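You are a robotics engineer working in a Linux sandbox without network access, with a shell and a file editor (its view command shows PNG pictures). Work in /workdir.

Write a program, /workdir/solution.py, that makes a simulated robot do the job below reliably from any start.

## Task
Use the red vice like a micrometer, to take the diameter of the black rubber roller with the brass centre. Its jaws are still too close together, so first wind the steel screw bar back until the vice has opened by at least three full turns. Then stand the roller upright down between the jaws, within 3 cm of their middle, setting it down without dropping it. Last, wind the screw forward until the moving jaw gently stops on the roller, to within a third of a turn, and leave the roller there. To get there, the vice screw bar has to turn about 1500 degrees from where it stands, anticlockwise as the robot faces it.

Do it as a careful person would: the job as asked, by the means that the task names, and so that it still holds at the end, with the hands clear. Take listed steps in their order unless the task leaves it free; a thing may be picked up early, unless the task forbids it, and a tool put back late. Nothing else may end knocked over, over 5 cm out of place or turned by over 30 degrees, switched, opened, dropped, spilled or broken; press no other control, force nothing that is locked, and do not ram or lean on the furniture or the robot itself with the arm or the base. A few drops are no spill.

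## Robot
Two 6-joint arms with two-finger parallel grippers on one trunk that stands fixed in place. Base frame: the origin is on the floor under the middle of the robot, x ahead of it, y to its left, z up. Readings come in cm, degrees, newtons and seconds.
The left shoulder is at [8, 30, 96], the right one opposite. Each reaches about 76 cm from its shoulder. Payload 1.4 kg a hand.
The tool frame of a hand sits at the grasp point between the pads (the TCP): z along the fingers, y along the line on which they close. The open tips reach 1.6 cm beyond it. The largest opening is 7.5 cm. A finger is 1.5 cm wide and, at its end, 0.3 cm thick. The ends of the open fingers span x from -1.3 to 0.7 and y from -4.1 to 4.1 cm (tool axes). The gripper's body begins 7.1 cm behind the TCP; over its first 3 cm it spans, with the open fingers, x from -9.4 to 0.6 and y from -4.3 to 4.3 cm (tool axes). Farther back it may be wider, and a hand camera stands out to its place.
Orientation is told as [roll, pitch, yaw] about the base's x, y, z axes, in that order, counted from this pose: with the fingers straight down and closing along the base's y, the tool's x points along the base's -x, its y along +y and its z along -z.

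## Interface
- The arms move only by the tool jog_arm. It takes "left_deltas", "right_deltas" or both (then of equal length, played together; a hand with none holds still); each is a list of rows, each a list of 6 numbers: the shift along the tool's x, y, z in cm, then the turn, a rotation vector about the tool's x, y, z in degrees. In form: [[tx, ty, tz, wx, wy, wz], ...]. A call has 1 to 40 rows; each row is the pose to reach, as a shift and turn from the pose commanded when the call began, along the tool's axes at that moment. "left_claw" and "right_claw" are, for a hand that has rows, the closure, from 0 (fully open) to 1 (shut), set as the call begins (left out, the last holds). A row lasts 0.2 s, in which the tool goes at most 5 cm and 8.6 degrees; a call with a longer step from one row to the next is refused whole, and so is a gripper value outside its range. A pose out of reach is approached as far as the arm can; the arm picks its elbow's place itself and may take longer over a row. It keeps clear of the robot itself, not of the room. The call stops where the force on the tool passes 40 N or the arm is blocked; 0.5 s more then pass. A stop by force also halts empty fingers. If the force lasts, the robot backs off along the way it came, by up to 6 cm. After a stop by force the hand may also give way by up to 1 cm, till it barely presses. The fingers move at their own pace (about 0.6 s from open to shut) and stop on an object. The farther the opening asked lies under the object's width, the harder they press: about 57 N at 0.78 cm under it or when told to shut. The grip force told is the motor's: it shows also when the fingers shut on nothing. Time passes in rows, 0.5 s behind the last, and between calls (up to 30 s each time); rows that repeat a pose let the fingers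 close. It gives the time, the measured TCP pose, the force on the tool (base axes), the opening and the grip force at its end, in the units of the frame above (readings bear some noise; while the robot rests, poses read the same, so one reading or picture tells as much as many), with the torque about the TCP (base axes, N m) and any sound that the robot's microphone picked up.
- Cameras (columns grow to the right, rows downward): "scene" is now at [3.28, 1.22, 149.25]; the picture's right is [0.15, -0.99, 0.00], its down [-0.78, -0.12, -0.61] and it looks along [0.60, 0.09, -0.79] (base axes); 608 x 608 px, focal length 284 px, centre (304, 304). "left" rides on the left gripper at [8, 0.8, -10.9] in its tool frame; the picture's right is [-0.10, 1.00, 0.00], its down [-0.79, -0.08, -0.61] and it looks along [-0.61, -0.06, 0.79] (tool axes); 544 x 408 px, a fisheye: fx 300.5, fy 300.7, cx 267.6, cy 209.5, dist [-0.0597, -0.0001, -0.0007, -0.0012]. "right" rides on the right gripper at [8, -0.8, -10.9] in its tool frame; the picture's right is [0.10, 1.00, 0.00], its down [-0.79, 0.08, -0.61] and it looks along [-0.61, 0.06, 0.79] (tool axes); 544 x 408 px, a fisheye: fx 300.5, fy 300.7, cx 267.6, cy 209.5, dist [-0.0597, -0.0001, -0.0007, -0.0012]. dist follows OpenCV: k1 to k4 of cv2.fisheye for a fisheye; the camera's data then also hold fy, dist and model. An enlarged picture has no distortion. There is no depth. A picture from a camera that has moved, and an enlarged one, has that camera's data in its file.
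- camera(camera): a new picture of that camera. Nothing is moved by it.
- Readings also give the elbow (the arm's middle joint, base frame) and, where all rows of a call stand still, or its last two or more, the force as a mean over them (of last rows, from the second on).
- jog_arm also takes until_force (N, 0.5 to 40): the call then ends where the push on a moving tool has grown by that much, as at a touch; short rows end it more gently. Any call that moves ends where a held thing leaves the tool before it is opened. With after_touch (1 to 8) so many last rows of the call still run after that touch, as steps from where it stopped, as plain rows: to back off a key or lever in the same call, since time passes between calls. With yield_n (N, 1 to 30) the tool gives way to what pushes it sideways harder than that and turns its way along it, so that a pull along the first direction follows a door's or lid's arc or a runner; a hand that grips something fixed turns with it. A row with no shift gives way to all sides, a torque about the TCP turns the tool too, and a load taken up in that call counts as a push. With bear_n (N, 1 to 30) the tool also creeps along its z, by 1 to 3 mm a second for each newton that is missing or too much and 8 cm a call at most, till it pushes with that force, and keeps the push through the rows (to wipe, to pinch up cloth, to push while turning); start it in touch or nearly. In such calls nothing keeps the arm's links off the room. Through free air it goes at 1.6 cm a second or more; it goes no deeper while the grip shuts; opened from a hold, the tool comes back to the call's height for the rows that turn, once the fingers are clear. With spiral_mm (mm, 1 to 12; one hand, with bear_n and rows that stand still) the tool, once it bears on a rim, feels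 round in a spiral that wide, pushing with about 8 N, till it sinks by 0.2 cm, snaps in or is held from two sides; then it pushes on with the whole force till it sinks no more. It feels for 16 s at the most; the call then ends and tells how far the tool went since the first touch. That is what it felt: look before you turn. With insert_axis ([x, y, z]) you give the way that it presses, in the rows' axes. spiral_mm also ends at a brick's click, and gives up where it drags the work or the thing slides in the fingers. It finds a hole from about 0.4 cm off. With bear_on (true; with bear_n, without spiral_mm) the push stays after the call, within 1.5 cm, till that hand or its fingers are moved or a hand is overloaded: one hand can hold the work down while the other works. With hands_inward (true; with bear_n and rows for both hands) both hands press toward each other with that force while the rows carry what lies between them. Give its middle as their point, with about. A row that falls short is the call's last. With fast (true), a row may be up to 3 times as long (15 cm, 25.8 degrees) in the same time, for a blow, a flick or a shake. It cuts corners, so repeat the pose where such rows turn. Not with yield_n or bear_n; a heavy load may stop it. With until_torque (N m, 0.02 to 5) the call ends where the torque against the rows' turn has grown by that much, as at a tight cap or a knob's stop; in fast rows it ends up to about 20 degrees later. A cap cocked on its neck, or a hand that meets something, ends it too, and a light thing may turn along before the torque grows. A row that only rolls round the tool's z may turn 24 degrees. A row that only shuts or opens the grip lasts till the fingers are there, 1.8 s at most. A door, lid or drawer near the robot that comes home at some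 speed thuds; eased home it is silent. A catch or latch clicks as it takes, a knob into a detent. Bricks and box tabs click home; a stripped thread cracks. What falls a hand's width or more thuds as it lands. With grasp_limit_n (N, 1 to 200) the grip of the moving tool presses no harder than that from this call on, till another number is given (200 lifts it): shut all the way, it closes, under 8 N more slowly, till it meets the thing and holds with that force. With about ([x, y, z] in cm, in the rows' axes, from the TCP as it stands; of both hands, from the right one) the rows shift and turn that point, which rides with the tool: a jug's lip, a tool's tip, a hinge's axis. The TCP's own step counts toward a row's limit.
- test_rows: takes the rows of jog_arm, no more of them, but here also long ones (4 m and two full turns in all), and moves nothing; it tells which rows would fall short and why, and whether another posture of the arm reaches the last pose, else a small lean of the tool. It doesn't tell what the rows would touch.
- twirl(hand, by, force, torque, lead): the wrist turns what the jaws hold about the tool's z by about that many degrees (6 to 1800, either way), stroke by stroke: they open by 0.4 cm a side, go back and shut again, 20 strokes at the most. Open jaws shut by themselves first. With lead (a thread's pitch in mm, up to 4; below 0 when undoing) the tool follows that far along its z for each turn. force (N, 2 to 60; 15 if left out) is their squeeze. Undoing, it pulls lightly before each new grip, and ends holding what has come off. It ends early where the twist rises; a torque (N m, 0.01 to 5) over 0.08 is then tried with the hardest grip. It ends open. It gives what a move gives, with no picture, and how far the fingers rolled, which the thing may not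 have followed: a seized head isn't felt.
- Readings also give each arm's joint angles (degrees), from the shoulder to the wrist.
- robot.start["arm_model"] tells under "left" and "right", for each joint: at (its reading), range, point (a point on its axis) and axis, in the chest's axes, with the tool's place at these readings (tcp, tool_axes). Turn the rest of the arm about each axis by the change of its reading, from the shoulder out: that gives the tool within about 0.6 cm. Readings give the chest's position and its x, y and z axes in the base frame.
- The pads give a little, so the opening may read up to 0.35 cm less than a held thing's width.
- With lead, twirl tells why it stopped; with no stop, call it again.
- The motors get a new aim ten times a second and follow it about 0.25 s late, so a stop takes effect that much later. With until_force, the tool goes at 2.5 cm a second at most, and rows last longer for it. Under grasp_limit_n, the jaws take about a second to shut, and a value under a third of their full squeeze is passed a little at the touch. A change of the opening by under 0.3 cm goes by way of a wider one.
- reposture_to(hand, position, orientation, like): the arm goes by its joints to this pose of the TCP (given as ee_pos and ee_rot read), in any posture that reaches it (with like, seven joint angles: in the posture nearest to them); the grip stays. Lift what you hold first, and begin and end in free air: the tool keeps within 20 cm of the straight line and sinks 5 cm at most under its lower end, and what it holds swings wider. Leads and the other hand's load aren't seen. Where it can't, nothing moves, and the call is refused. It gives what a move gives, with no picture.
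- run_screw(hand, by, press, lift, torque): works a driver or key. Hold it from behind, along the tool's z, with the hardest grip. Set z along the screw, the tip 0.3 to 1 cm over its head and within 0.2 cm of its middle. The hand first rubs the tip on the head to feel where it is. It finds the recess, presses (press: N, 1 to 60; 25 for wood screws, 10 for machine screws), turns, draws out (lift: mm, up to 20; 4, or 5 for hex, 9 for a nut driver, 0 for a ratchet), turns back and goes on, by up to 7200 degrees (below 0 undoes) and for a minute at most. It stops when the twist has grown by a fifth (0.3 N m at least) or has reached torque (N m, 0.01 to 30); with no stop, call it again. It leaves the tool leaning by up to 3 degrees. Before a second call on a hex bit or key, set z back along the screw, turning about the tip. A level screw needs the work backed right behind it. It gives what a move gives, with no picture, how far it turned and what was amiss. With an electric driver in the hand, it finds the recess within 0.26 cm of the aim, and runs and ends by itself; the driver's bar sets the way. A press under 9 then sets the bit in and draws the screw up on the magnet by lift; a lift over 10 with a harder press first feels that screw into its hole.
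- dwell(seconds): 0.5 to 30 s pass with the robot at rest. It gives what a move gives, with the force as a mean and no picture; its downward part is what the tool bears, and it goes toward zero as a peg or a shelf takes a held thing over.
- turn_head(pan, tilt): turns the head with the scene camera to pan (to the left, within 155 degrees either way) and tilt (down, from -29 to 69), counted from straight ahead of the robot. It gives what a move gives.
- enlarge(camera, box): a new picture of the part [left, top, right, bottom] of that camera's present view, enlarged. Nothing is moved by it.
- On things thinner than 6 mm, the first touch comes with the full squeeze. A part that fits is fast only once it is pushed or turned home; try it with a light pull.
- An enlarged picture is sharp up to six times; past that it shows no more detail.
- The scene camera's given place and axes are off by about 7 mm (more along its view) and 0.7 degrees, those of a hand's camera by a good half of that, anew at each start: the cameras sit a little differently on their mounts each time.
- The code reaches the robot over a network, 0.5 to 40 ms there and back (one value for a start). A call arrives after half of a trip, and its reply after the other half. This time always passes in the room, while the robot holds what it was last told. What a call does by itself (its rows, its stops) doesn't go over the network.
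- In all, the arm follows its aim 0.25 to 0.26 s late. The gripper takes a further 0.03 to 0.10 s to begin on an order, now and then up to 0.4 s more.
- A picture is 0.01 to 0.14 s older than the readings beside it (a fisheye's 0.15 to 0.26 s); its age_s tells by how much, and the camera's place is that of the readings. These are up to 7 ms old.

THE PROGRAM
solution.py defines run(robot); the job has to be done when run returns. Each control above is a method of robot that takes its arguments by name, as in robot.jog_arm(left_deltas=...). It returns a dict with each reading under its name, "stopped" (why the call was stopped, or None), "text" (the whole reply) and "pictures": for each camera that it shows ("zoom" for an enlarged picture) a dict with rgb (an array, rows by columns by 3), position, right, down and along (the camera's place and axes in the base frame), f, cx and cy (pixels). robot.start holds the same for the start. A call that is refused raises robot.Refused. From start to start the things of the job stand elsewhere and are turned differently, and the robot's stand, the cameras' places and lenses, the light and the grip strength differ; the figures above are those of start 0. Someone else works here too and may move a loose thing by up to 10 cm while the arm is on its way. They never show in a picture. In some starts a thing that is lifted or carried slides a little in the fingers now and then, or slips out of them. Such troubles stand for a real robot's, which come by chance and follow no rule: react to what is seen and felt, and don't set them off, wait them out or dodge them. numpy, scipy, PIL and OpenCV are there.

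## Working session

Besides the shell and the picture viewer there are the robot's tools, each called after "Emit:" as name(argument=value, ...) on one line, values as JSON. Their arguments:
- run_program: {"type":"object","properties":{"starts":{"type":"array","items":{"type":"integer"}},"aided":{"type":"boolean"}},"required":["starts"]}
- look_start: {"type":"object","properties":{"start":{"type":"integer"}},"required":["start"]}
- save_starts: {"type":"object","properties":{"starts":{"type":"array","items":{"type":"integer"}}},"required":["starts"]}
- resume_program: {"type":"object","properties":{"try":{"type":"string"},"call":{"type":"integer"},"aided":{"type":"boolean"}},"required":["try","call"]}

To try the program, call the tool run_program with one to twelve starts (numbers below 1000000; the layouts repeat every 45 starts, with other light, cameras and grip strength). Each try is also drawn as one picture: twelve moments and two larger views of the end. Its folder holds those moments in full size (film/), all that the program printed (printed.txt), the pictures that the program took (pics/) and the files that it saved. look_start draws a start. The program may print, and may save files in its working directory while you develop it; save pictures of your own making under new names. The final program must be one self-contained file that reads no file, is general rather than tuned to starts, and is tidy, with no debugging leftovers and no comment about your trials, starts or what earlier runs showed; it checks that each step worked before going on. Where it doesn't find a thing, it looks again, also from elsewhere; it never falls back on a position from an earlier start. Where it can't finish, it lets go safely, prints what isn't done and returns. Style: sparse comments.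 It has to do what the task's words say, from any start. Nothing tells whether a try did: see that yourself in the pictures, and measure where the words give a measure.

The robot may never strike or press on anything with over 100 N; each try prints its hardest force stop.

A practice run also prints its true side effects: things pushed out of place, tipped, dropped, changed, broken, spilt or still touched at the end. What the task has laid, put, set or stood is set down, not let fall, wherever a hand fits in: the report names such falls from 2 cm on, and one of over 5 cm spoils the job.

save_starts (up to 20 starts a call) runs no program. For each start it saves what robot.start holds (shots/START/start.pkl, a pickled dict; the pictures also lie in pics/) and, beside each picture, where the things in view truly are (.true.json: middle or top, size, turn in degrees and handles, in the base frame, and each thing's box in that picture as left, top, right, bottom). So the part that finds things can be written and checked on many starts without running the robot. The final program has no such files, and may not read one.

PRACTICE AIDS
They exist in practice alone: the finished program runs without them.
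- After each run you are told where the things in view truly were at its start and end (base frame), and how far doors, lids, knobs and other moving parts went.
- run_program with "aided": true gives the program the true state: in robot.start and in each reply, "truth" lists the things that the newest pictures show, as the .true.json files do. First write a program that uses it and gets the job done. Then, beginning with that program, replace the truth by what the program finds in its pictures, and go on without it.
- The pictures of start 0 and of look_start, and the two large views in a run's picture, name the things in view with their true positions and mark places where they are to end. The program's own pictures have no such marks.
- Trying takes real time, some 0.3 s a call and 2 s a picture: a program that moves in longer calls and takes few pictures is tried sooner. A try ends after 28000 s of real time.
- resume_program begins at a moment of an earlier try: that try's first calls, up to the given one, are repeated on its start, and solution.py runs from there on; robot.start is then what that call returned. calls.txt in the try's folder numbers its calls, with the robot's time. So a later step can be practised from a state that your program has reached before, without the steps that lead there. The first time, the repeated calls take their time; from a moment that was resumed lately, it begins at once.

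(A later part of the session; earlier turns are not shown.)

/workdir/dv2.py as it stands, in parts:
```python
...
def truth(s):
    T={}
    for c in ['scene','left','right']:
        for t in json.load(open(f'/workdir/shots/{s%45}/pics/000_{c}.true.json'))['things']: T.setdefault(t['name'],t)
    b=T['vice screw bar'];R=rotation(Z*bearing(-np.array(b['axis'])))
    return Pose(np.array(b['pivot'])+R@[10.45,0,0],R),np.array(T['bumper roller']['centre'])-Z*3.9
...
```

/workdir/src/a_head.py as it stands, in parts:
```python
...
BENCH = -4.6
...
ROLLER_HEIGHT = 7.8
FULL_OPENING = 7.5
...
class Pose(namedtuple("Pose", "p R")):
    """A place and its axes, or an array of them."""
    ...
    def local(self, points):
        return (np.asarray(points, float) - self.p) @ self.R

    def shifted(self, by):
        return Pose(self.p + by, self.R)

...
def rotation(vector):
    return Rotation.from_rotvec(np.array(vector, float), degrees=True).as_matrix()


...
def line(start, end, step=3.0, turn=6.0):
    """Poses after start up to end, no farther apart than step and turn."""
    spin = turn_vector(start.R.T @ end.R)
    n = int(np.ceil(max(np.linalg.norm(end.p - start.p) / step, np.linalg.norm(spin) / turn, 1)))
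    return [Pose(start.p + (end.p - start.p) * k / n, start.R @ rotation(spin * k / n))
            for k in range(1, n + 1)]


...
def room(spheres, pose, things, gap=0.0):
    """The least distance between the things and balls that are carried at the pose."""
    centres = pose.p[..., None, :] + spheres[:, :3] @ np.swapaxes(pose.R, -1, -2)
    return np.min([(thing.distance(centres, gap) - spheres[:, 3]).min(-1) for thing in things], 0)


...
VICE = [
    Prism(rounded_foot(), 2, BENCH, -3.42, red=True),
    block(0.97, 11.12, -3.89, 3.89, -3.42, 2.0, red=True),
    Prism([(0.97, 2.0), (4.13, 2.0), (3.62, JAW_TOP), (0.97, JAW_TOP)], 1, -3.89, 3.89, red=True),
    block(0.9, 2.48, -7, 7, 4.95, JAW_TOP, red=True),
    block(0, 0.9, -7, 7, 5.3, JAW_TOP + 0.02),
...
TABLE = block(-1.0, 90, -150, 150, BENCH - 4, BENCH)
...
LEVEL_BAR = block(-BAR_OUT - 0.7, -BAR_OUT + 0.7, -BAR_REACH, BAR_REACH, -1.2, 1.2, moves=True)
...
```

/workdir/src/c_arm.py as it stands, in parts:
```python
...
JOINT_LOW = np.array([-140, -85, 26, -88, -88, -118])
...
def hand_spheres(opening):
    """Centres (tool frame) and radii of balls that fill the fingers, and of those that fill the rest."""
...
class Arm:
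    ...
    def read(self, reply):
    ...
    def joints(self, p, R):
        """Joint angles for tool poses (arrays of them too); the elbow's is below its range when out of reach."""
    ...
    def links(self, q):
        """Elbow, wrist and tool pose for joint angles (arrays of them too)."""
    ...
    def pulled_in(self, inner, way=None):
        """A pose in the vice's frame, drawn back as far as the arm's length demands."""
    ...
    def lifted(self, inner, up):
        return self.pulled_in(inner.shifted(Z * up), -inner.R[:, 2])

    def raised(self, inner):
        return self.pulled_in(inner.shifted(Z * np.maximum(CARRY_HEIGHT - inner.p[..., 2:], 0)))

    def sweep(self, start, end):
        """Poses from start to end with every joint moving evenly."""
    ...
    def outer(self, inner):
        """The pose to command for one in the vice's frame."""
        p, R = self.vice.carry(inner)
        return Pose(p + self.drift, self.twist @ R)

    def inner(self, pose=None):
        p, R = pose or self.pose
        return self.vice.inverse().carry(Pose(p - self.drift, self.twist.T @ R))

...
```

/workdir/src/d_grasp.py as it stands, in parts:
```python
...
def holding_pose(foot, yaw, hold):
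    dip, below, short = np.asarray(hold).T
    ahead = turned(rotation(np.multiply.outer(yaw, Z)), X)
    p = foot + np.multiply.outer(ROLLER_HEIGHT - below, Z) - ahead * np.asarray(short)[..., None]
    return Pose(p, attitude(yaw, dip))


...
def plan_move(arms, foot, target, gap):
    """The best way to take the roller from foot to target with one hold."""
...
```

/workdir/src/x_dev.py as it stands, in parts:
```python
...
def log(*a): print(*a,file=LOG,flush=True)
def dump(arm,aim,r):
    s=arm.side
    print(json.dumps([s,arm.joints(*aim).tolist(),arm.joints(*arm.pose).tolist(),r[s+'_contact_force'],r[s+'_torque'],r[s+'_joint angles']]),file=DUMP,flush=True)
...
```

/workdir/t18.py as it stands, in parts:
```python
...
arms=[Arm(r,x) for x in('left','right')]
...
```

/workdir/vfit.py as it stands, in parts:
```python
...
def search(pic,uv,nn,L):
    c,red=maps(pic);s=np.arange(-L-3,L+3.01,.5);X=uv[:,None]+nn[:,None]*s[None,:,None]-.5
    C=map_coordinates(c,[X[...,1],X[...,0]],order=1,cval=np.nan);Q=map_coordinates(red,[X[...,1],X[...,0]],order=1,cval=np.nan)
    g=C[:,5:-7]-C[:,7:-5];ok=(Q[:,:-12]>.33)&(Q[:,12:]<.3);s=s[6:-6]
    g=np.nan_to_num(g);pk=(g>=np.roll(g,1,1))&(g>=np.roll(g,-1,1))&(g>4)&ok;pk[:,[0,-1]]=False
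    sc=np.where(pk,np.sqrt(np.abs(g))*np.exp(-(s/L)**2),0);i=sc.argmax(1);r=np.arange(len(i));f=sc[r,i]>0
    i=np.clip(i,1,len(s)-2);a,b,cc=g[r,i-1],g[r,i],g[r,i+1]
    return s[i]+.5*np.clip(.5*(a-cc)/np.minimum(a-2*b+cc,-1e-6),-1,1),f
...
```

View /workdir/runs/017_start129/film.png

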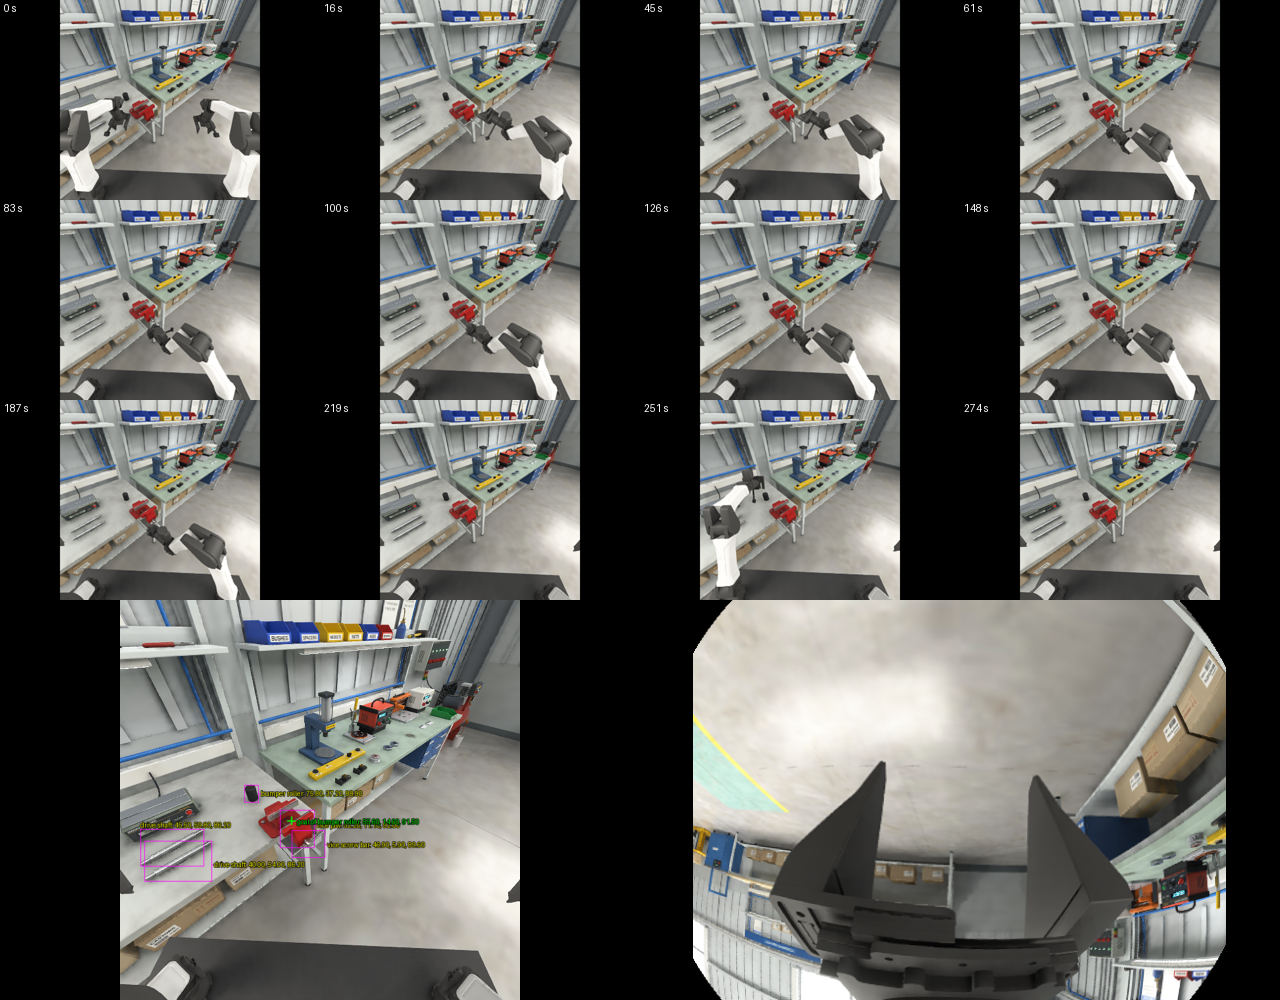

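```bash
cd /workdir; grep -n "^vice\|^roller \|^move" runs/017_start129/log.txt; python - <<'E'
import json,numpy as np
np.set_printoptions(precision=1,suppress=True,linewidth=200)
rows=[json.loads(l) for l in open('runs/017_start129/dump.txt')]
for r in rows[-9:]: print(r[0],np.array(r[1]),np.array(r[2]),r[3],r[4])
E
cat > t24.py <<'E'
exec(open('t18.py').read().split('seen=set()')[0])
a=arms[0];a.vice=Pose(np.array([55.96,16.93,90.58]),rotation(Z*45.1));a.drift=np.array([1.99,.21,-1.62]);a.twist=rotation([1.71,2.96,-.25])
a.aim=a.links(np.array([-31.9,17,80,56.9,56.2,-59.5]))[2]
foot=np.array([27.6,1.71,-4.63]);H=np.array([30,1.6,0]);yaw=-38.9
hold=lambda up:a.lifted(holding_pose(foot,yaw,H),up)
clear = ROLLER_HEIGHT + 0.8 - room(np.vstack(hand_spheres(FULL_OPENING)), hold(0), [TABLE])
print(clear,hold(0).p,hold(clear).p)
above=a.outer(a.raised(hold(clear)))
for k,p in enumerate(a.sweep(a.aim,above)+line(above,a.outer(hold(clear)))): print(k+1,p.p,a.inner(p).p,a.joints(*p))
E
python t24.py
```

```text
3:vice 0.82 [55.96 16.95 90.57] 4.99 0.88 234
146:roller [27.61  1.71 -4.63] [-0.2  -0.13  0.  ] [27.86  1.7  -4.6 ] tilt 0
147:move 9 left [30.   1.6  0. ] -38.88405524159947 -3.7540144899271723
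157:roller [27.6   1.71 -4.63] [-0.21 -0.13 -0.  ] [27.86  1.7  -4.6 ] tilt 0
158:move 13 left [25.   1.6  0. ] -38.88831805101685 -3.7540144899271723
168:roller [27.61  1.71 -4.63] [-0.21 -0.14 -0.  ] [27.86  1.7  -4.6 ] tilt 0
169:move 13 left [25.   1.6  0. ] -43.88327508716583 -8.754014489927172
left [ 5.4 63.2 29.  26.2  3.   0.7] [ 5.3 61.9 28.8 26.3  3.4  0.6] [7.4, -0.3, 4.1] [-0.02, 0.1, 0.02]
left [ 5.3 54.8 27.6 34.6  3.5  0.6] [ 5.3 53.1 31.4 32.3  3.5  0.6] [-15.5, -1.5, -5.5] [0.02, -0.09, 0.04]
left [ 52.2 -26.1 113.1  63.   -0.1   0.1] [ 51.6 -25.2 112.6  63.4   1.2  -0.4] [-1.1, -1.6, -3.5] [0.07, -0.08, 0.04]
left [-31.9  17.8  87.1  43.1  57.8 -49.6] [-31.6  17.6  86.8  43.9  56.7 -49.9] [1.3, -1.9, 2.2] [0.0, 0.08, -0.01]
left [-31.9  17.8  87.1  43.1  57.8 -49.6] [-31.6  17.5  87.   43.6  56.6 -49.7] [0.9, -0.2, 1.8] [-0.04, 0.08, -0.05]
left [-31.9  18.   81.3  48.7  57.8 -49.6] [-31.6  17.8  82.2  48.5  56.6 -49.6] [-2.4, 3.2, -3.1] [-0.1, -0.06, -0.04]
left [ 7.3 65.  26.4 26.6 -4.5  4.3] [ 7.4 65.5 25.6 29.  -4.2  4.1] [7.5, 1.2, 2.4] [-0.01, 0.12, 0.04]
left [ 7.5 54.1 27.  39.1 -4.4  4.2] [ 7.4 53.5 30.7 36.6 -4.3  4.2] [-5.0, -0.6, -2.9] [0.02, -0.04, 0.03]
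left [ 52.2 -26.1 113.1  63.   -0.1   0.1] [ 51.7 -26.  114.   62.    0.1  -0.4] [1.2, 2.0, 0.3] [0.0, -0.05, 0.02]
5.664421012924614 [26.98  2.21  1.57] [25.73  3.22  7.23]
1 [ 50.56  18.9  105.04] [-3.97  6.48 16.08] [-27.    21.5   73.42  54.96  49.07 -51.59]
2 [ 53.78  20.19 104.72] [-0.78  5.11 15.76] [-22.1   26.    66.84  53.02  41.94 -43.68]
3 [ 57.01  21.97 104.55] [ 2.76  4.07 15.59] [-17.2   30.5   60.27  51.08  34.81 -35.77]
4 [ 60.16  24.26 104.51] [ 6.61  3.46 15.55] [-12.3   34.99  53.69  49.14  27.68 -27.87]
5 [ 62.4   26.32 104.57] [ 9.65  3.33 15.61] [ -8.62  38.37  48.76  47.68  22.33 -21.94]
6 [ 64.49  28.67 104.7 ] [12.78  3.5  15.74] [ -4.95  41.74  43.82  46.23  16.98 -16.  ]
7 [ 66.39  31.27 104.89] [15.97  3.99 15.93] [ -1.27  45.12  38.89  44.77  11.63 -10.07]
8 [ 68.06  34.12 105.14] [19.16  4.82 16.18] [ 2.41 48.49 33.96 43.32  6.29 -4.14]
9 [ 69.46  37.17 105.46] [22.31  5.99 16.5 ] [ 6.08 51.86 29.02 41.86  0.94  1.79]
10 [ 70.55  37.29 103.14] [23.17  5.29 14.18] [ 6.08 53.43 31.69 37.63  0.94  1.79]
11 [ 71.65  37.4  100.83] [24.02  4.6  11.87] [ 6.08 56.01 32.31 34.43  0.94  1.79]
12 [72.74 37.52 98.51] [24.88  3.91  9.55] [ 6.08 59.48 31.1  32.17  0.94  1.79]
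13 [73.83 37.64 96.19] [25.73  3.22  7.23] [ 6.08 64.05 27.6  31.09  0.94  1.79]
```

```bash
cd /workdir; cat > dd.py <<'E'
import json,sys,numpy as np
np.set_printoptions(precision=1,suppress=True,linewidth=200)
d=sys.argv[1];lo,hi=int(sys.argv[2]),int(sys.argv[3])
calls=[l.split() for l in open(d+'/calls.txt') if 'jog_arm' in l]
rows=[json.loads(l) for l in open(d+'/dump.txt')]
for c,r in zip(calls,rows):
    if lo<=int(c[0])<=hi: print(c[0],c[1],r[0][0],np.array(r[1]),np.array(r[2]),r[3],r[4])
E
python dd.py runs/017_start130 174 202; echo; python dd.py runs/017_start134 196 210; echo; sed -n 140,175p runs/017_start127/log.txt | grep -v PIC | cut -c1-200 | head -16; ls runs/017_start130/pics | sed -n 60,80p | tr '\n' ' '
```

```text
174 245.6 r [  1.3 -20.7 120.1  27.5   1.7   2. ] [  1.4 -20.3 119.5  28.1   1.4   2.3] [1.2, 0.4, 0.2] [0.02, 0.02, -0.11]
175 246.3 r [  1.3 -20.7 120.1  27.5   1.7   2. ] [  1.5 -20.4 119.5  28.1   1.4   2.3] [1.1, 0.1, -0.1] [-0.01, 0.02, -0.04]
178 249.2 r [  1.3 -19.8 112.4  34.3   1.7   2. ] [  1.2 -19.6 112.4  34.2   1.7   2. ] [-2.8, 0.7, -2.8] [0.0, -0.09, -0.02]
179 252.3 r [ 10.8  61.   26.6  50.4 -35.2  36.6] [ 10.7  59.1  29.6  49.1 -34.7  36.6] [-9.3, -2.3, -2.4] [0.02, -0.02, 0.07]
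180 253.1 r [ 10.8  61.   26.6  50.4 -35.2  36.6] [ 10.6  59.   29.6  49.2 -34.6  36.5] [-12.1, -2.6, -4.0] [0.05, -0.11, 0.05]
181 254.0 r [ 10.9  62.7  23.9  51.6 -35.5  36.7] [ 10.7  61.   26.   50.1 -35.   36.6] [-10.3, -3.2, -2.2] [-0.02, -0.06, 0.06]
182 254.9 r [ 11.   61.9  25.9  50.9 -35.7  36.7] [ 10.6  61.4  27.1  50.4 -34.8  36.4] [10.0, 2.1, 2.1] [0.04, 0.06, -0.02]
183 255.6 r [ 11.2  62.5  23.8  52.  -35.9  36.9] [ 10.9  60.3  26.3  50.6 -35.5  36.7] [-22.7, -6.2, -6.6] [0.05, -0.09, 0.05]
186 257.7 r [ 11.   64.8  24.6  48.8 -35.8  36.7] [ 10.8  63.5  30.5  47.7 -35.5  36.7] [12.8, 2.7, 0.7] [-0.02, 0.04, 0.04]
187 258.5 r [ 10.9  71.5   8.2  56.3 -35.4  36.5] [ 10.7  63.3  23.7  48.9 -35.5  36.4] [-10.7, -1.3, -1.3] [0.0, -0.13, -0.09]
188 259.2 r [ 10.9  68.6  16.9  51.5 -35.2  36.5] [ 10.6  65.1  26.8  47.3 -35.6  35.9] [11.5, 2.7, 2.4] [-0.06, 0.2, 0.01]
189 260.0 r [ 10.9  69.9  11.8  54.6 -34.9  36.9] [ 10.7  64.5  27.5  48.8 -35.1  36.3] [11.4, 2.2, 0.5] [-0.04, 0.05, -0.03]
192 262.0 r [ 10.2  70.4  17.2  48.4 -34.4  36.2] [ 10.2  64.8  29.5  44.  -34.5  36.1] [0.5, 1.2, 1.0] [-0.06, 0.03, -0.07]
193 262.9 r [  9.9  73.2  12.3  50.  -34.3  36. ] [  9.9  65.8  26.7  43.4 -34.4  35.9] [-4.5, 0.5, -0.9] [-0.07, 0.03, -0.07]
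194 263.7 r [  9.9  69.4  21.8  45.3 -34.4  35.9] [  9.8  67.   30.8  42.8 -34.4  35.4] [-0.9, 0.7, -0.7] [-0.08, 0.07, -0.05]
195 265.1 r [  9.9  74.8   7.2  52.7 -34.5  36.1] [ 10.2  66.6  27.5  44.  -35.6  35. ] [-0.1, 0.4, -2.1] [-0.04, 0.1, 0.04]
198 268.0 r [  8.9  75.3   7.   51.9 -33.8  35.3] [  9.4  64.7  28.   39.4 -35.   33.7] [-1.1, -1.3, -2.1] [0.03, 0.0, 0.03]
199 268.9 r [  8.6  69.2  23.   44.6 -33.1  35.9] [  9.2  66.1  29.2  41.9 -34.6  34.7] [-32.9, -5.7, -8.0] [-0.22, 0.27, -0.03]
200 269.7 r [  8.6  69.2  23.   44.6 -33.1  35.9] [  9.5  67.   29.   41.3 -34.4  35.1] [13.9, 3.4, 0.4] [0.01, 0.01, 0.01]
201 271.2 r [  9.5  67.   29.   41.3 -34.4  35.1] [  9.4  66.7  28.7  41.7 -34.3  35. ] [12.9, 3.6, 2.0] [0.0, 0.22, 0.01]
202 274.4 r [ 11.1  46.1  28.   64.1 -35.4  36.5] [ 10.6  50.1  21.9  69.3 -35.1  36.3] [-18.8, -4.6, -12.1] [0.02, -0.06, 0.06]

196 238.2 l [-4.  52.6 63.5 -3.2 -1.7 -3.6] [-4.1 52.9 63.2 -2.8 -1.5 -3.6] [-0.8, 0.6, -1.5] [0.02, -0.03, -0.04]
197 238.9 l [-4.  52.2 63.5 -3.  -1.6 -3.6] [-4.1 52.8 63.3 -2.9 -1.5 -3.6] [-1.6, 0.0, -1.7] [0.03, -0.05, 0.01]
198 239.7 l [-4.  51.7 63.5 -2.9 -1.6 -3.7] [-4.  52.7 63.2 -2.5 -1.6 -3.7] [5.4, -1.1, 0.2] [0.04, 0.1, 0.06]
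199 241.6 l [-4.  51.7 63.5 -2.9 -1.6 -3.7] [-4.  52.7 63.2 -2.7 -1.8 -3.6] [5.2, -0.8, 0.3] [0.01, 0.04, 0.03]
200 244.2 l [-4.  52.8 30.5 29.1 -1.6 -3.7] [-4.  54.3 27.3 31.1 -1.8 -3.6] [-12.8, 0.9, -5.6] [-0.09, -0.2, -0.01]
201 244.9 l [-3.8 54.8 25.4 32.1 -2.  -3.6] [-4.1 57.  21.2 34.9 -1.8 -3.6] [-8.7, 0.7, -2.8] [0.01, -0.13, 0.01]
202 245.8 l [-3.8 53.5 28.7 30.  -2.1 -3.5] [-3.9 58.1 25.6 35.  -1.9 -3.6] [10.1, -1.2, -2.3] [0.01, 0.07, 0.04]
203 246.8 l [-3.9 60.8  9.6 39.4 -2.1 -3.6] [-4.  57.2 27.5 35.5 -1.8 -3.6] [-6.9, 0.5, -3.8] [-0.04, -0.09, 0.04]
204 247.9 l [-3.8 54.4 24.5 28.4 -2.2 -3.8] [-3.8 52.9 25.2 27.8 -2.  -3.7] [-9.5, 0.2, -3.3] [0.03, -0.06, 0.03]
205 251.6 l [-33.9  23.8  71.1  31.5  52.  -39.8] [-34.1  22.8  72.6  28.   52.  -37.9] [4.8, -2.9, 0.9] [-0.02, -0.05, -0.06]
206 252.6 l [-34.1  23.7  76.2  30.4  52.  -41.8] [-34.3  22.9  77.9  27.7  52.4 -40.1] [0.9, 0.3, -1.0] [-0.02, -0.02, -0.07]
207 253.3 l [-33.9  25.5  72.1  35.8  50.8 -43.4] [-34.3  23.6  74.1  32.7  51.8 -41.8] [-5.4, 5.6, -5.6] [-0.02, -0.1, 0.02]
208 254.1 l [-33.7  26.9  70.4  37.9  50.  -44. ] [-34.1  25.   73.   34.7  51.1 -42.7] [-6.7, 5.9, -5.9] [-0.01, -0.1, 0.02]

read_screw 4317 4327 8.6 true 4326.9
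overview [64.2  15.87 90.28] 7.39 7.41 0.85 235
  roller? [16.72  6.69 -4.62] 0.98 65 True 42
  roller? [16.71  6.69 -4.61] 0.98 65 True 40
roller [16.72  6.69 -4.62] [-0.25 -0.12 -0.  ] [16.89  6.72 -4.6 ] tilt 0
move 7 left [37.5  2.2  0. ] -17.7117741439249 -11.588516636264679
sight True 0.91 202 gap 7.4 7.41 [ 0.28  0.55 -0.82] [-0.68  0.83  0.34] [0.1  0.04 0.04 0.08]
  close_in [15.59  6.95  5.17] miss [-0.01  0.1   0.29] sag [0.27 0.02 0.25] [-0.01 -0.3  -0.23] [-0.6  0.4 -0.6]
watch [ 0.59 -0.04 -0.04] [0.02 0.16 0.  ] 0.9 55 [0.09 0.04 0.04 0.7  1.38] hand [15.65  6.85  5.85] [16.89  6.72 -4.6 ] tilt 0
  close_in [16.07  7.05  4.15] miss [ 0.12 -0.05 -0.21] sag [0.07 0.32 0.51] [ 0.15 -0.18  0.15] [5.  0.2 1.2]
watch [0.02 0.01 0.07] [-0.1  -0.12 -0.  ] 0.82 54 [0.09 0.04 0.04 0.66 1.26] hand [16.07  7.05  4.13] [16.89  6.72 -4.6 ] tilt 0
  close_in [17.27  6.77 -0.17] miss [ 0.06 -0.11  1.18] sag [-0.07  0.23 -0.21] [ 0.06  0.16 -0.1 ] [10.9 -0.2 -0.3]
watch [-0.02 -0.04  0.1 ] [-0.07  0.08  0.  ] 0.81 50 [0.07 0.03 0.04 0.6  1.19] hand [17.27  6.77 -0.2 ] [16.89  6.72 -4.6 ] tilt 0
  close_in [17.44  6.51  1.9 ] miss [-0.12  0.13 -0.79] sag [0.21 0.19 0.75] [ 0.03 -0.42 -0.03] [-9.5 -0.3 -0.9]
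TROUBLE the fingers do not get round the roller [16.89  6.72 -4.6 ] tilt 0
overview [64.21 15.86 90.27] 7.39 7.41 0.86 236
257_right.png 262_right.json 262_right.png 278_right.json 278_right.png 282_right.json 282_right.png 291_right.json 291_right.png 302_scene.json 302_scene.png 303_zoom.json 303_zoom.png 307_left.json 307_left.png 312_left.json 312_left.png 324_left.json 324_left.png 343_left.json 343_left.png 
```

```bash
cd /workdir; python - <<'E'
import json,glob,numpy as np
np.set_printoptions(precision=1,suppress=True,linewidth=200)
A=[]
for d in glob.glob('runs/01[47]_*'):
    rows=[json.loads(l) for l in open(d+'/dump.txt')]
    for p,r in zip(rows,rows[1:]):
        a,m=np.array(r[1]),np.array(r[2]);pa,pm=np.array(p[1]),np.array(p[2])
        if p[0]==r[0] and abs(a-pa)[[0,4,5]].max()<3:
            A.append([m[2],(m[1:4].sum()-a[1:4].sum())-(pm[1:4].sum()-pa[1:4].sum()),np.linalg.norm(r[3]),(m[1]+m[2]/2-a[1]-a[2]/2)-(pm[1]+pm[2]/2-pa[1]-pa[2]/2),m[1]])
A=np.array(A)
for lo,hi in((15,26),(26,30),(30,33),(33,36),(36,39),(39,42),(42,46),(46,52),(52,60),(60,80),(80,120)):
    B=A[(A[:,0]>=lo)&(A[:,0]<hi)]
    if len(B): print(lo,hi,len(B),'pitch jump',np.percentile(abs(B[:,1]),[50,90,100]),'lift jump',np.percentile(abs(B[:,3]),[50,90,100]),'F',np.percentile(B[:,2],[50,90,100]))
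E
python dd.py runs/017_start127 178 200
```

```text
15 26 84 pitch jump [ 1.1  3.6 12. ] lift jump [0.7 2.  6.5] F [ 6.2 10.8 22.8]
26 30 211 pitch jump [0.7 2.3 5.6] lift jump [0.5 1.5 2.8] F [ 7.3 13.2 34.3]
30 33 131 pitch jump [0.6 3.  4.9] lift jump [0.6 1.9 3. ] F [ 7.9 14.3 17.6]
33 36 32 pitch jump [0.5 3.6 7.2] lift jump [0.5 1.9 2.5] F [ 9.  16.  17.6]
36 39 30 pitch jump [0.3 1.4 3.7] lift jump [0.2 1.2 2.4] F [ 7.6 12.8 18.3]
39 42 33 pitch jump [0.4 3.9 5.4] lift jump [0.3 1.  1.6] F [ 9.8 16.7 21.4]
42 46 38 pitch jump [0.4 2.4 5.8] lift jump [0.3 1.1 1.8] F [ 8.5 16.1 19.4]
46 52 36 pitch jump [0.3 0.9 5.4] lift jump [0.2 0.8 2. ] F [ 9.4 14.2 15.9]
52 60 106 pitch jump [0.3 1.5 5.7] lift jump [0.2 0.9 1.9] F [ 7.7 12.9 15.7]
60 80 189 pitch jump [0.3 1.3 9.1] lift jump [0.2 0.6 4.9] F [ 6.3 11.9 26.2]
80 120 923 pitch jump [0.7 1.7 4.1] lift jump [0.3 1.3 2. ] F [ 5.1  7.9 12.8]
179 231.9 l [-25.8  26.7  63.   56.4  42.8 -45.3] [-25.4  26.1  64.2  55.2  42.1 -44.8] [-3.4, 3.5, -3.3] [-0.02, -0.02, -0.03]
180 234.7 l [ -2.4  62.   29.5  41.   22.8 -19.8] [ -2.4  59.1  35.   38.9  23.  -20.1] [-10.8, 0.4, -1.9] [-0.03, 0.1, 0.06]
181 235.4 l [ -2.4  62.   29.5  41.   22.8 -19.8] [ -2.4  59.   35.1  38.9  23.  -20.1] [-8.8, -0.5, -2.2] [0.03, 0.05, 0.04]
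182 236.2 l [ -2.4  66.1  21.7  44.5  22.6 -19.6] [ -2.4  62.6  28.1  41.   22.7 -19.8] [5.5, -0.8, 2.1] [0.04, 0.0, 0.11]
183 236.9 l [ -2.4  64.6  25.   43.1  22.6 -19.7] [ -2.5  63.9  26.9  42.7  22.9 -19.9] [-4.7, 0.5, -0.9] [-0.02, 0.0, -0.02]
184 237.7 l [ -2.3  63.6  26.1  42.5  22.5 -19.6] [ -2.3  62.4  29.5  40.8  22.3 -19.6] [-0.6, 0.4, -0.6] [0.03, 0.01, 0.05]
187 239.8 l [ -1.9  64.5  27.9  39.6  22.2 -19.3] [ -2.1  64.1  27.1  40.2  22.3 -19.5] [5.7, -1.3, 1.0] [-0.02, 0.03, 0.06]
188 240.7 l [ -1.8  63.2  32.   37.4  22.3 -19.3] [ -2.   63.3  31.8  37.6  22.3 -19.5] [9.4, 0.1, 0.7] [0.0, 0.03, 0.06]
189 241.4 l [ -1.7  63.2  31.1  38.1  22.3 -19.2] [ -2.   62.9  33.1  36.8  22.2 -19.4] [15.6, -0.6, 1.2] [0.02, 0.1, 0.02]
190 242.2 l [ -1.7  63.8  28.5  39.8  22.5 -19.3] [ -2.   63.2  30.2  39.3  22.4 -19.5] [5.0, 0.2, 1.2] [0.0, -0.01, 0.02]
193 244.3 l [ -1.1  68.3  26.6  37.1  22.  -18.9] [ -1.4  67.5  26.8  37.4  22.1 -19.1] [-9.9, -0.5, -0.7] [-0.01, -0.01, 0.06]
194 245.1 l [ -1.1  68.1  28.9  35.3  21.9 -18.9] [ -1.4  67.7  29.5  35.4  22.1 -19.2] [-1.6, -0.5, 0.3] [-0.02, 0.04, 0.04]
195 245.9 l [ -1.1  68.3  27.8  35.9  21.8 -18.8] [ -1.4  68.9  26.1  36.7  22.1 -19.1] [4.9, -0.5, -1.0] [0.07, -0.11, 0.02]
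196 246.6 l [ -1.1  67.1  30.4  34.8  21.8 -18.8] [ -1.3  67.8  30.8  34.4  22.1 -19.1] [10.9, -0.2, -0.3] [0.03, 0.05, 0.02]
199 248.4 l [ -1.2  67.3  29.7  35.3  21.8 -18.8] [ -1.3  67.8  30.9  34.3  22.1 -19.1] [6.8, -0.2, -0.7] [0.01, 0.01, 0.06]
200 249.2 l [ -1.2  68.2  25.8  37.8  21.8 -18.8] [ -1.4  67.8  26.5  37.3  21.9 -19. ] [7.0, 0.2, -0.1] [0.03, 0.01, 0.06]
```

```bash
cd /workdir; cat > t25.py <<'E'
exec(open('t18.py').read().split('seen=set()')[0])
import sys
JOINT_LOW[2]=int(sys.argv[1])
for s in range(45):
    vice,rol=truth(s);vice=vice.shifted(vice.R[:,0]*.3);foot=vice.local(rol);foot[2]=BENCH
    for a in arms:a.vice=vice
    T=np.array([-3.7,0,1.6])
    m=plan_move(arms,foot,T,7.4);a=m.arm
    P=holding_pose(foot,m.pick_yaw,m.hold);Q=holding_pose(T,m.place_yaw,m.hold)
    f,r=hand_spheres(7.5);th=VICE+[LEVEL_BAR]
    if m.cost>int(sys.argv[2]): print(s,foot[:2].round(),round(m.cost),a.side[0],m.hold,'elbow %d %d'%(a.joints(*a.outer(P))[2],a.joints(*a.outer(Q))[2]),'table %.1f vice %.1f | place fing %.1f rest %.1f'%(room(r,P,[TABLE]),room(r,P,th,7.4),room(hand_spheres(6.8)[0],Q,th,7.4),room(r,Q,th,7.4)),(a.pulled_in(Q.shifted(Z*7.6)).p-Q.p)[:2].round(1))
E
python t25.py 40 14 > /tmp/o0 & python t25.py 26 20 > /tmp/o1; wait; cat /tmp/o0; echo; cat /tmp/o1
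```

```text
6 [26.  4.] 5068 r [20.   0.7  1. ] elbow 39 139 table 1.3 vice 0.1 | place fing 1.0 rest 1.7 [0. 0.]
10 [15.  7.] 42 l [25.   0.7  0. ] elbow 65 48 table 2.6 vice 1.7 | place fing 0.6 rest 3.0 [-0.4  2.8]
14 [15.  2.] 52 r [32.5  0.7  0. ] elbow 59 50 table 4.5 vice 1.6 | place fing 1.1 rest 4.8 [-0.4 -3.2]
15 [22.  3.] 25 r [22.5  1.1  0.5] elbow 48 76 table 1.6 vice 2.0 | place fing 0.8 rest 2.0 [0. 0.]
16 [23.  8.] 29 l [25.   1.6  0. ] elbow 51 50 table 1.7 vice 3.2 | place fing 0.3 rest 2.1 [-0.3  2.4]
17 [25.  7.] 53 r [22.5  1.1  1. ] elbow 40 137 table 1.6 vice 0.4 | place fing 0.8 rest 1.9 [0. 0.]
18 [17.  4.] 16 r [27.5  1.1  0. ] elbow 53 129 table 2.8 vice 1.6 | place fing 1.3 rest 2.8 [0. 0.]
21 [21.  4.] 31 r [22.5  1.1  0.5] elbow 43 76 table 1.6 vice 1.8 | place fing 0.8 rest 2.0 [0. 0.]
22 [16.  4.] 14 l [50.   1.1  0. ] elbow 52 63 table 8.6 vice 2.6 | place fing 0.9 rest 5.1 [-0.4  1.1]
24 [18.  2.] 17 r [27.5  1.6  0. ] elbow 53 131 table 2.3 vice 1.1 | place fing 1.1 rest 2.5 [0. 0.]
25 [26.  6.] 41 l [20.   0.7  0.5] elbow 43 66 table 1.3 vice 5.1 | place fing 0.7 rest 1.7 [0. 0.]
28 [18.  6.] 29 l [25.   1.6  0. ] elbow 60 50 table 1.7 vice 2.5 | place fing 0.3 rest 2.1 [-0.3  2.4]
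29 [15.  7.] 19 l [42.5  1.1  0. ] elbow 74 53 table 6.7 vice 3.1 | place fing 1.0 rest 5.1 [-0.6  3.1]
30 [20.  4.] 26 r [27.5  1.6  0.5] elbow 49 131 table 2.3 vice 0.6 | place fing 0.8 rest 2.4 [0. 0.]
38 [14.  8.] 34 l [25.   0.7  0.5] elbow 78 50 table 2.6 vice 2.1 | place fing 0.7 rest 3.0 [-0.3  2.4]
40 [18.  2.] 15 r [30.   1.6  0. ] elbow 50 128 table 3.0 vice 1.8 | place fing 1.2 rest 3.1 [0. 0.]
44 [18.  4.] 20 l [30.   1.1  0. ] elbow 50 48 table 3.5 vice 3.5 | place fing 0.8 rest 3.9 [-0.6  2.7]

6 [26.  4.] 45 r [22.5  1.1  1. ] elbow 32 137 table 1.6 vice 0.4 | place fing 0.8 rest 1.9 [0. 0.]
10 [15.  7.] 36 l [30.   0.7  0.5] elbow 39 36 table 3.9 vice 1.7 | place fing 0.7 rest 3.9 [-0.4  3.2]
14 [15.  2.] 51 r [35.   0.7  0. ] elbow 53 46 table 5.2 vice 1.0 | place fing 1.1 rest 4.9 [-0.4 -2.8]
16 [23.  8.] 25 l [27.5  1.6  0. ] elbow 45 31 table 2.3 vice 3.1 | place fing 0.5 rest 2.7 [-0.4  3.2]
17 [25.  7.] 36 r [22.5  1.1  0.5] elbow 35 136 table 1.6 vice 0.4 | place fing 0.8 rest 1.9 [0. 0.]
21 [21.  4.] 21 r [25.   1.1  0.5] elbow 36 64 table 2.2 vice 1.8 | place fing 0.9 rest 2.6 [0. 0.]
25 [26.  6.] 29 l [22.5  1.1  0.5] elbow 35 33 table 1.6 vice 5.0 | place fing 0.7 rest 2.0 [-0.3  3.2]
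28 [18.  6.] 25 l [27.5  1.6  0. ] elbow 55 31 table 2.3 vice 2.7 | place fing 0.5 rest 2.7 [-0.4  3.2]
29 [15.  7.] 21 l [45.   1.1  0. ] elbow 70 48 table 7.3 vice 3.3 | place fing 1.0 rest 5.1 [-0.6  2.7]
38 [14.  8.] 31 l [27.5  1.6  0.5] elbow 76 34 table 2.3 vice 2.3 | place fing 0.4 rest 2.7 [-0.4  3.2]
```

```bash
cd /workdir; python - <<'E'
import json,glob,numpy as np
np.set_printoptions(precision=1,suppress=True,linewidth=200)
n=0
for d in sorted(glob.glob('runs/01[47]_*')):
    rows=[json.loads(l) for l in open(d+'/dump.txt')]
    calls=[l.split() for l in open(d+'/calls.txt') if 'jog_arm' in l]
    for c,p,r in zip(calls[1:],rows,rows[1:]):
        a,m=np.array(r[1]),np.array(r[2]);pa,pm=np.array(p[1]),np.array(p[2])
        j=(m[1:4].sum()-a[1:4].sum())-(pm[1:4].sum()-pa[1:4].sum())
        if p[0]==r[0] and abs(a-pa)[[0,4,5]].max()<3 and abs(j)>3.2 and 32<m[2]<80:
            print(d[5:],c[0],'prev',pa[1:4],pm[1:4],'now',a[1:4],m[1:4],round(j,1),r[3])
E
```

```text
014_start51 194 prev [71.8 29.6 16.2] [70.9 31.  15.2] now [54.  30.5 33.2] [54.  34.5 32.3] 3.7 [4.7, 0.1, -1.8]
014_start70 193 prev [72.9 28.8 14.1] [71.7 30.3 13.7] now [54.3 30.1 31.3] [55.1 32.2 31.8] 3.3 [6.1, -1.1, -1.6]
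017_start107 264 prev [70.7 48.7  5.6] [69.9 47.8  2.4] now [70.8 45.1  4.2] [70.4 45.6  4.1] 4.9 [0.1, 4.5, -0.1]
017_start107 281 prev [71.4 47.3  6.5] [69.8 46.8  3.2] now [72.4 40.9  6.9] [71.8 41.3  6.6] 4.6 [-2.4, 8.5, 0.7]
017_start107 299 prev [71.3 48.9  5.1] [69.4 48.4  1.6] now [71.5 44.1  3.7] [71.4 43.6  4.3] 5.8 [-4.6, 16.0, 1.6]
017_start107 316 prev [71.5 47.5  5.3] [70.3 46.8  2. ] now [72.5 41.4  5.6] [71.5 42.4  5.1] 4.8 [-3.3, 9.5, 1.5]
017_start107 333 prev [71.7 47.4  5. ] [70.7 46.2  1.6] now [72.8 40.6  5.6] [72.1 41.3  5.2] 5.1 [-3.6, 10.7, 0.8]
017_start107 350 prev [71.9 47.7  3.8] [70.6 47.2 -0.1] now [72.7 41.8  3.9] [72.5 41.2  4.4] 5.4 [-5.1, 16.6, 2.2]
017_start107 367 prev [72.2 46.5  5. ] [70.9 46.   1.2] now [73.2 40.3  5.2] [72.8 41.1  4.2] 5.0 [3.3, -9.6, -0.6]
017_start107 385 prev [71.8 47.7  3.5] [71.2 46.7  1.2] now [72.2 43.5  2.7] [71.6 43.8  2.4] 3.3 [-4.6, 15.0, 2.1]
017_start120 246 prev [68.8 58.1 -6. ] [67.6 56.7 -8.2] now [68.9 53.3 -6.1] [68.5 53.8 -6.4] 4.6 [-4.1, 12.6, 2.0]
017_start120 264 prev [67.8 59.1 -4.7] [66.2 58.1 -7.5] now [67.9 54.2 -5.2] [67.3 55.  -5.6] 5.1 [1.6, -5.9, 0.0]
017_start120 282 prev [68.4 57.9 -4. ] [66.6 57.2 -7.5] now [68.5 52.4 -4.1] [68.3 52.2 -3.9] 5.7 [-4.1, 10.2, 0.8]
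017_start120 299 prev [68.4 57.7 -4.6] [67.  57.3 -8. ] now [68.5 52.9 -4.8] [67.7 53.7 -5.3] 4.7 [0.4, -5.2, 0.1]
017_start120 317 prev [68.3 58.2 -5. ] [67.  57.4 -7.7] now [68.6 53.3 -5.3] [67.9 53.9 -5.6] 4.5 [-3.0, 6.4, 0.6]
017_start120 334 prev [69.2 56.3 -3.9] [67.8 55.1 -6.5] now [69.4 51.1 -4. ] [68.4 52.4 -4.7] 4.8 [-3.4, 8.7, 0.6]
017_start120 351 prev [69.3 55.8 -3.8] [68.1 54.8 -6.3] now [69.4 51.  -4. ] [68.4 52.3 -4.6] 4.3 [-5.5, 14.0, 1.8]
017_start120 369 prev [69.9 55.2 -2.9] [67.9 54.4 -5.6] now [69.8 50.5 -3.9] [68.7 51.9 -4.3] 5.4 [-3.5, 10.3, 1.2]
017_start120 391 prev [ 61.9  73.4 -34.5] [ 58.1  73.4 -40.6] now [ 55.4  76.6 -40.4] [ 56.6  76.4 -42.1] 9.1 [2.8, -6.9, -2.0]
017_start129 181 prev [63.2 29.3 30.3] [68.5 21.6 36.7] now [49.  31.3 46.5] [45.9 35.5 42.3] -7.2 [-1.2, -0.1, -2.1]
017_start130 283 prev [ 79.   39.3 -13.8] [ 76.7  39.3 -15.6] now [ 77.7  36.4 -15.2] [ 77.   36.2 -14.8] 3.7 [0.4, -3.3, -0.7]
017_start130 301 prev [80.1 35.3 -9.3] [ 77.2  37.5 -12.7] now [79.3 31.9 -9.8] [ 77.8  34.  -10.4] 3.9 [-1.9, 7.3, 1.3]
017_start130 319 prev [80.8 34.4 -8.6] [ 77.4  37.1 -12. ] now [ 80.   31.2 -10. ] [ 78.5  33.7 -10.1] 5.1 [-3.7, 12.9, 1.1]
017_start130 355 prev [82.  32.  -7.4] [ 80.7  32.3 -10.3] now [ 80.7  31.2 -10.9] [ 80.3  33.  -11. ] 4.9 [-2.7, 6.2, -0.4]
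```

```bash
cd /workdir; python - <<'E'
import glob,re,numpy as np
np.set_printoptions(precision=2,suppress=True,linewidth=200)
for d in sorted(glob.glob('runs/01[47]_*')):
    L=open(d+'/log.txt').read().splitlines()
    m=[np.array(re.search(r'miss \[(.*?)\]',l).group(1).split(),float) for l in L if 'close_in' in l]
    mv=[l for l in L if l.startswith('move')][-1]
    print(d[5:],int(d.split('start')[1])%45,re.sub(' +',' ',mv[5:mv.index(']')+1]),' '.join('%.1f'%np.linalg.norm(x) for x in m))
E
```

```text
014_start49 4 2 left [52.5 2.2 0. ] 0.1 0.2 0.2 0.1 0.1 0.1 0.1 0.1 0.2 0.2 0.2
014_start51 6 47 right [22.5 1.1 1. ] 0.2 0.1 0.2 0.1 1.4 0.2 0.2 0.1 0.1 0.2 0.2
014_start53 8 11 left [40. 1.6 0. ] 0.2 0.1 0.2 0.1 1.2 0.1 0.2 0.2 0.2 0.1 0.2
014_start55 10 42 left [30. 0.7 0. ] 0.2 0.1 0.1 0.1 1.2 0.1 2.2 0.4 0.1 0.1 0.1
014_start59 14 54 right [35. 0.7 0. ] 0.2 0.2 0.3 0.1 1.4 0.1 0.1 0.9 0.2 0.1 0.1
014_start62 17 36 right [22.5 1.1 0.5] 0.2 0.1 0.2 0.7 1.9 0.1 0.1 0.1 0.1 0.1 0.1
014_start66 21 21 right [25. 1.1 0.5] 1.2 0.3 0.8 0.2 1.5 0.2 0.3 0.2 0.1 0.1 0.2
014_start69 24 7 right [32.5 1.6 0. ] 1.9 0.2 0.1 0.2 0.1 0.2 0.1 0.2 0.1 0.1 0.1
014_start70 25 25 left [22.5 1.1 0. ] 0.1 0.1 0.1 0.2 0.7 0.2 0.2 0.2 0.6 0.6 0.2
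014_start74 29 22 left [40. 1.1 0. ] 0.2 0.3 0.1 0.1 0.2 0.1 0.3 0.5 0.2 0.2 0.1
014_start82 37 9 left [35. 2.2 0. ] 0.2 0.3 0.1 0.2 0.6 0.2 0.0 0.1 0.1 0.1 0.1
014_start89 44 21 left [27.5 1.1 0. ] 0.2 0.2 0.2 0.5 3.2 0.2 2.1 0.3 0.2 0.1 0.2
017_start106 16 21 left [30. 1.6 0. ] 0.2 2.1 0.1 0.4 1.2 0.2 0.3 1.3 0.2 1.7 0.0
017_start107 17 37 right [22.5 0.7 1. ] 0.2 0.2 0.2 0.6 0.9 0.2 0.1 0.2 0.1 0.1 0.0
017_start111 21 21 right [25. 1.1 0.5] 0.1 0.6 0.1 0.1 0.5 0.1 0.9 0.2 0.1 0.2 0.2
017_start114 24 7 right [35. 2.2 0. ] 2.3 0.2 0.1 0.0 0.1 0.3 0.1 0.2 0.1 0.2 0.1
017_start115 25 29 left [25. 1.6 0.5] 0.2 0.1 0.6 0.2 0.3 0.2 0.1 0.2 0.1 0.2 0.2
017_start120 30 14 right [27.5 1.6 0. ] 0.2 0.2 0.6 0.6 1.8 0.2 0.1 0.1 0.2 0.1 0.1
017_start124 34 3 right [42.5 2.2 0. ] 0.1 0.5 2.6 0.2 0.1 1.5 0.3 0.2 0.2 0.2 0.1 0.2
017_start127 37 8 left [37.5 2.2 0. ] 0.3 0.2 1.2 0.8 0.1 0.1 0.2 0.2 0.1 0.1 0.1 0.3 0.1 0.1 0.1
017_start128 38 30 left [27.5 1.6 0. ] 0.2 0.1 0.2 0.5 0.2 0.2 1.1 0.5 0.1 1.2 0.1
017_start129 39 13 left [25. 1.6 0. ] 
017_start130 40 8 right [37.5 1.6 0. ] 0.9 1.8 0.3 0.2 2.2 0.3 0.2 0.3 0.8 0.1 0.2 0.1 0.2 0.1 0.2
017_start134 44 17 left [27.5 1.1 0. ] 0.1 0.2 0.3 0.5 4.5 0.1 0.5 0.9 0.2 0.1 0.1
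```

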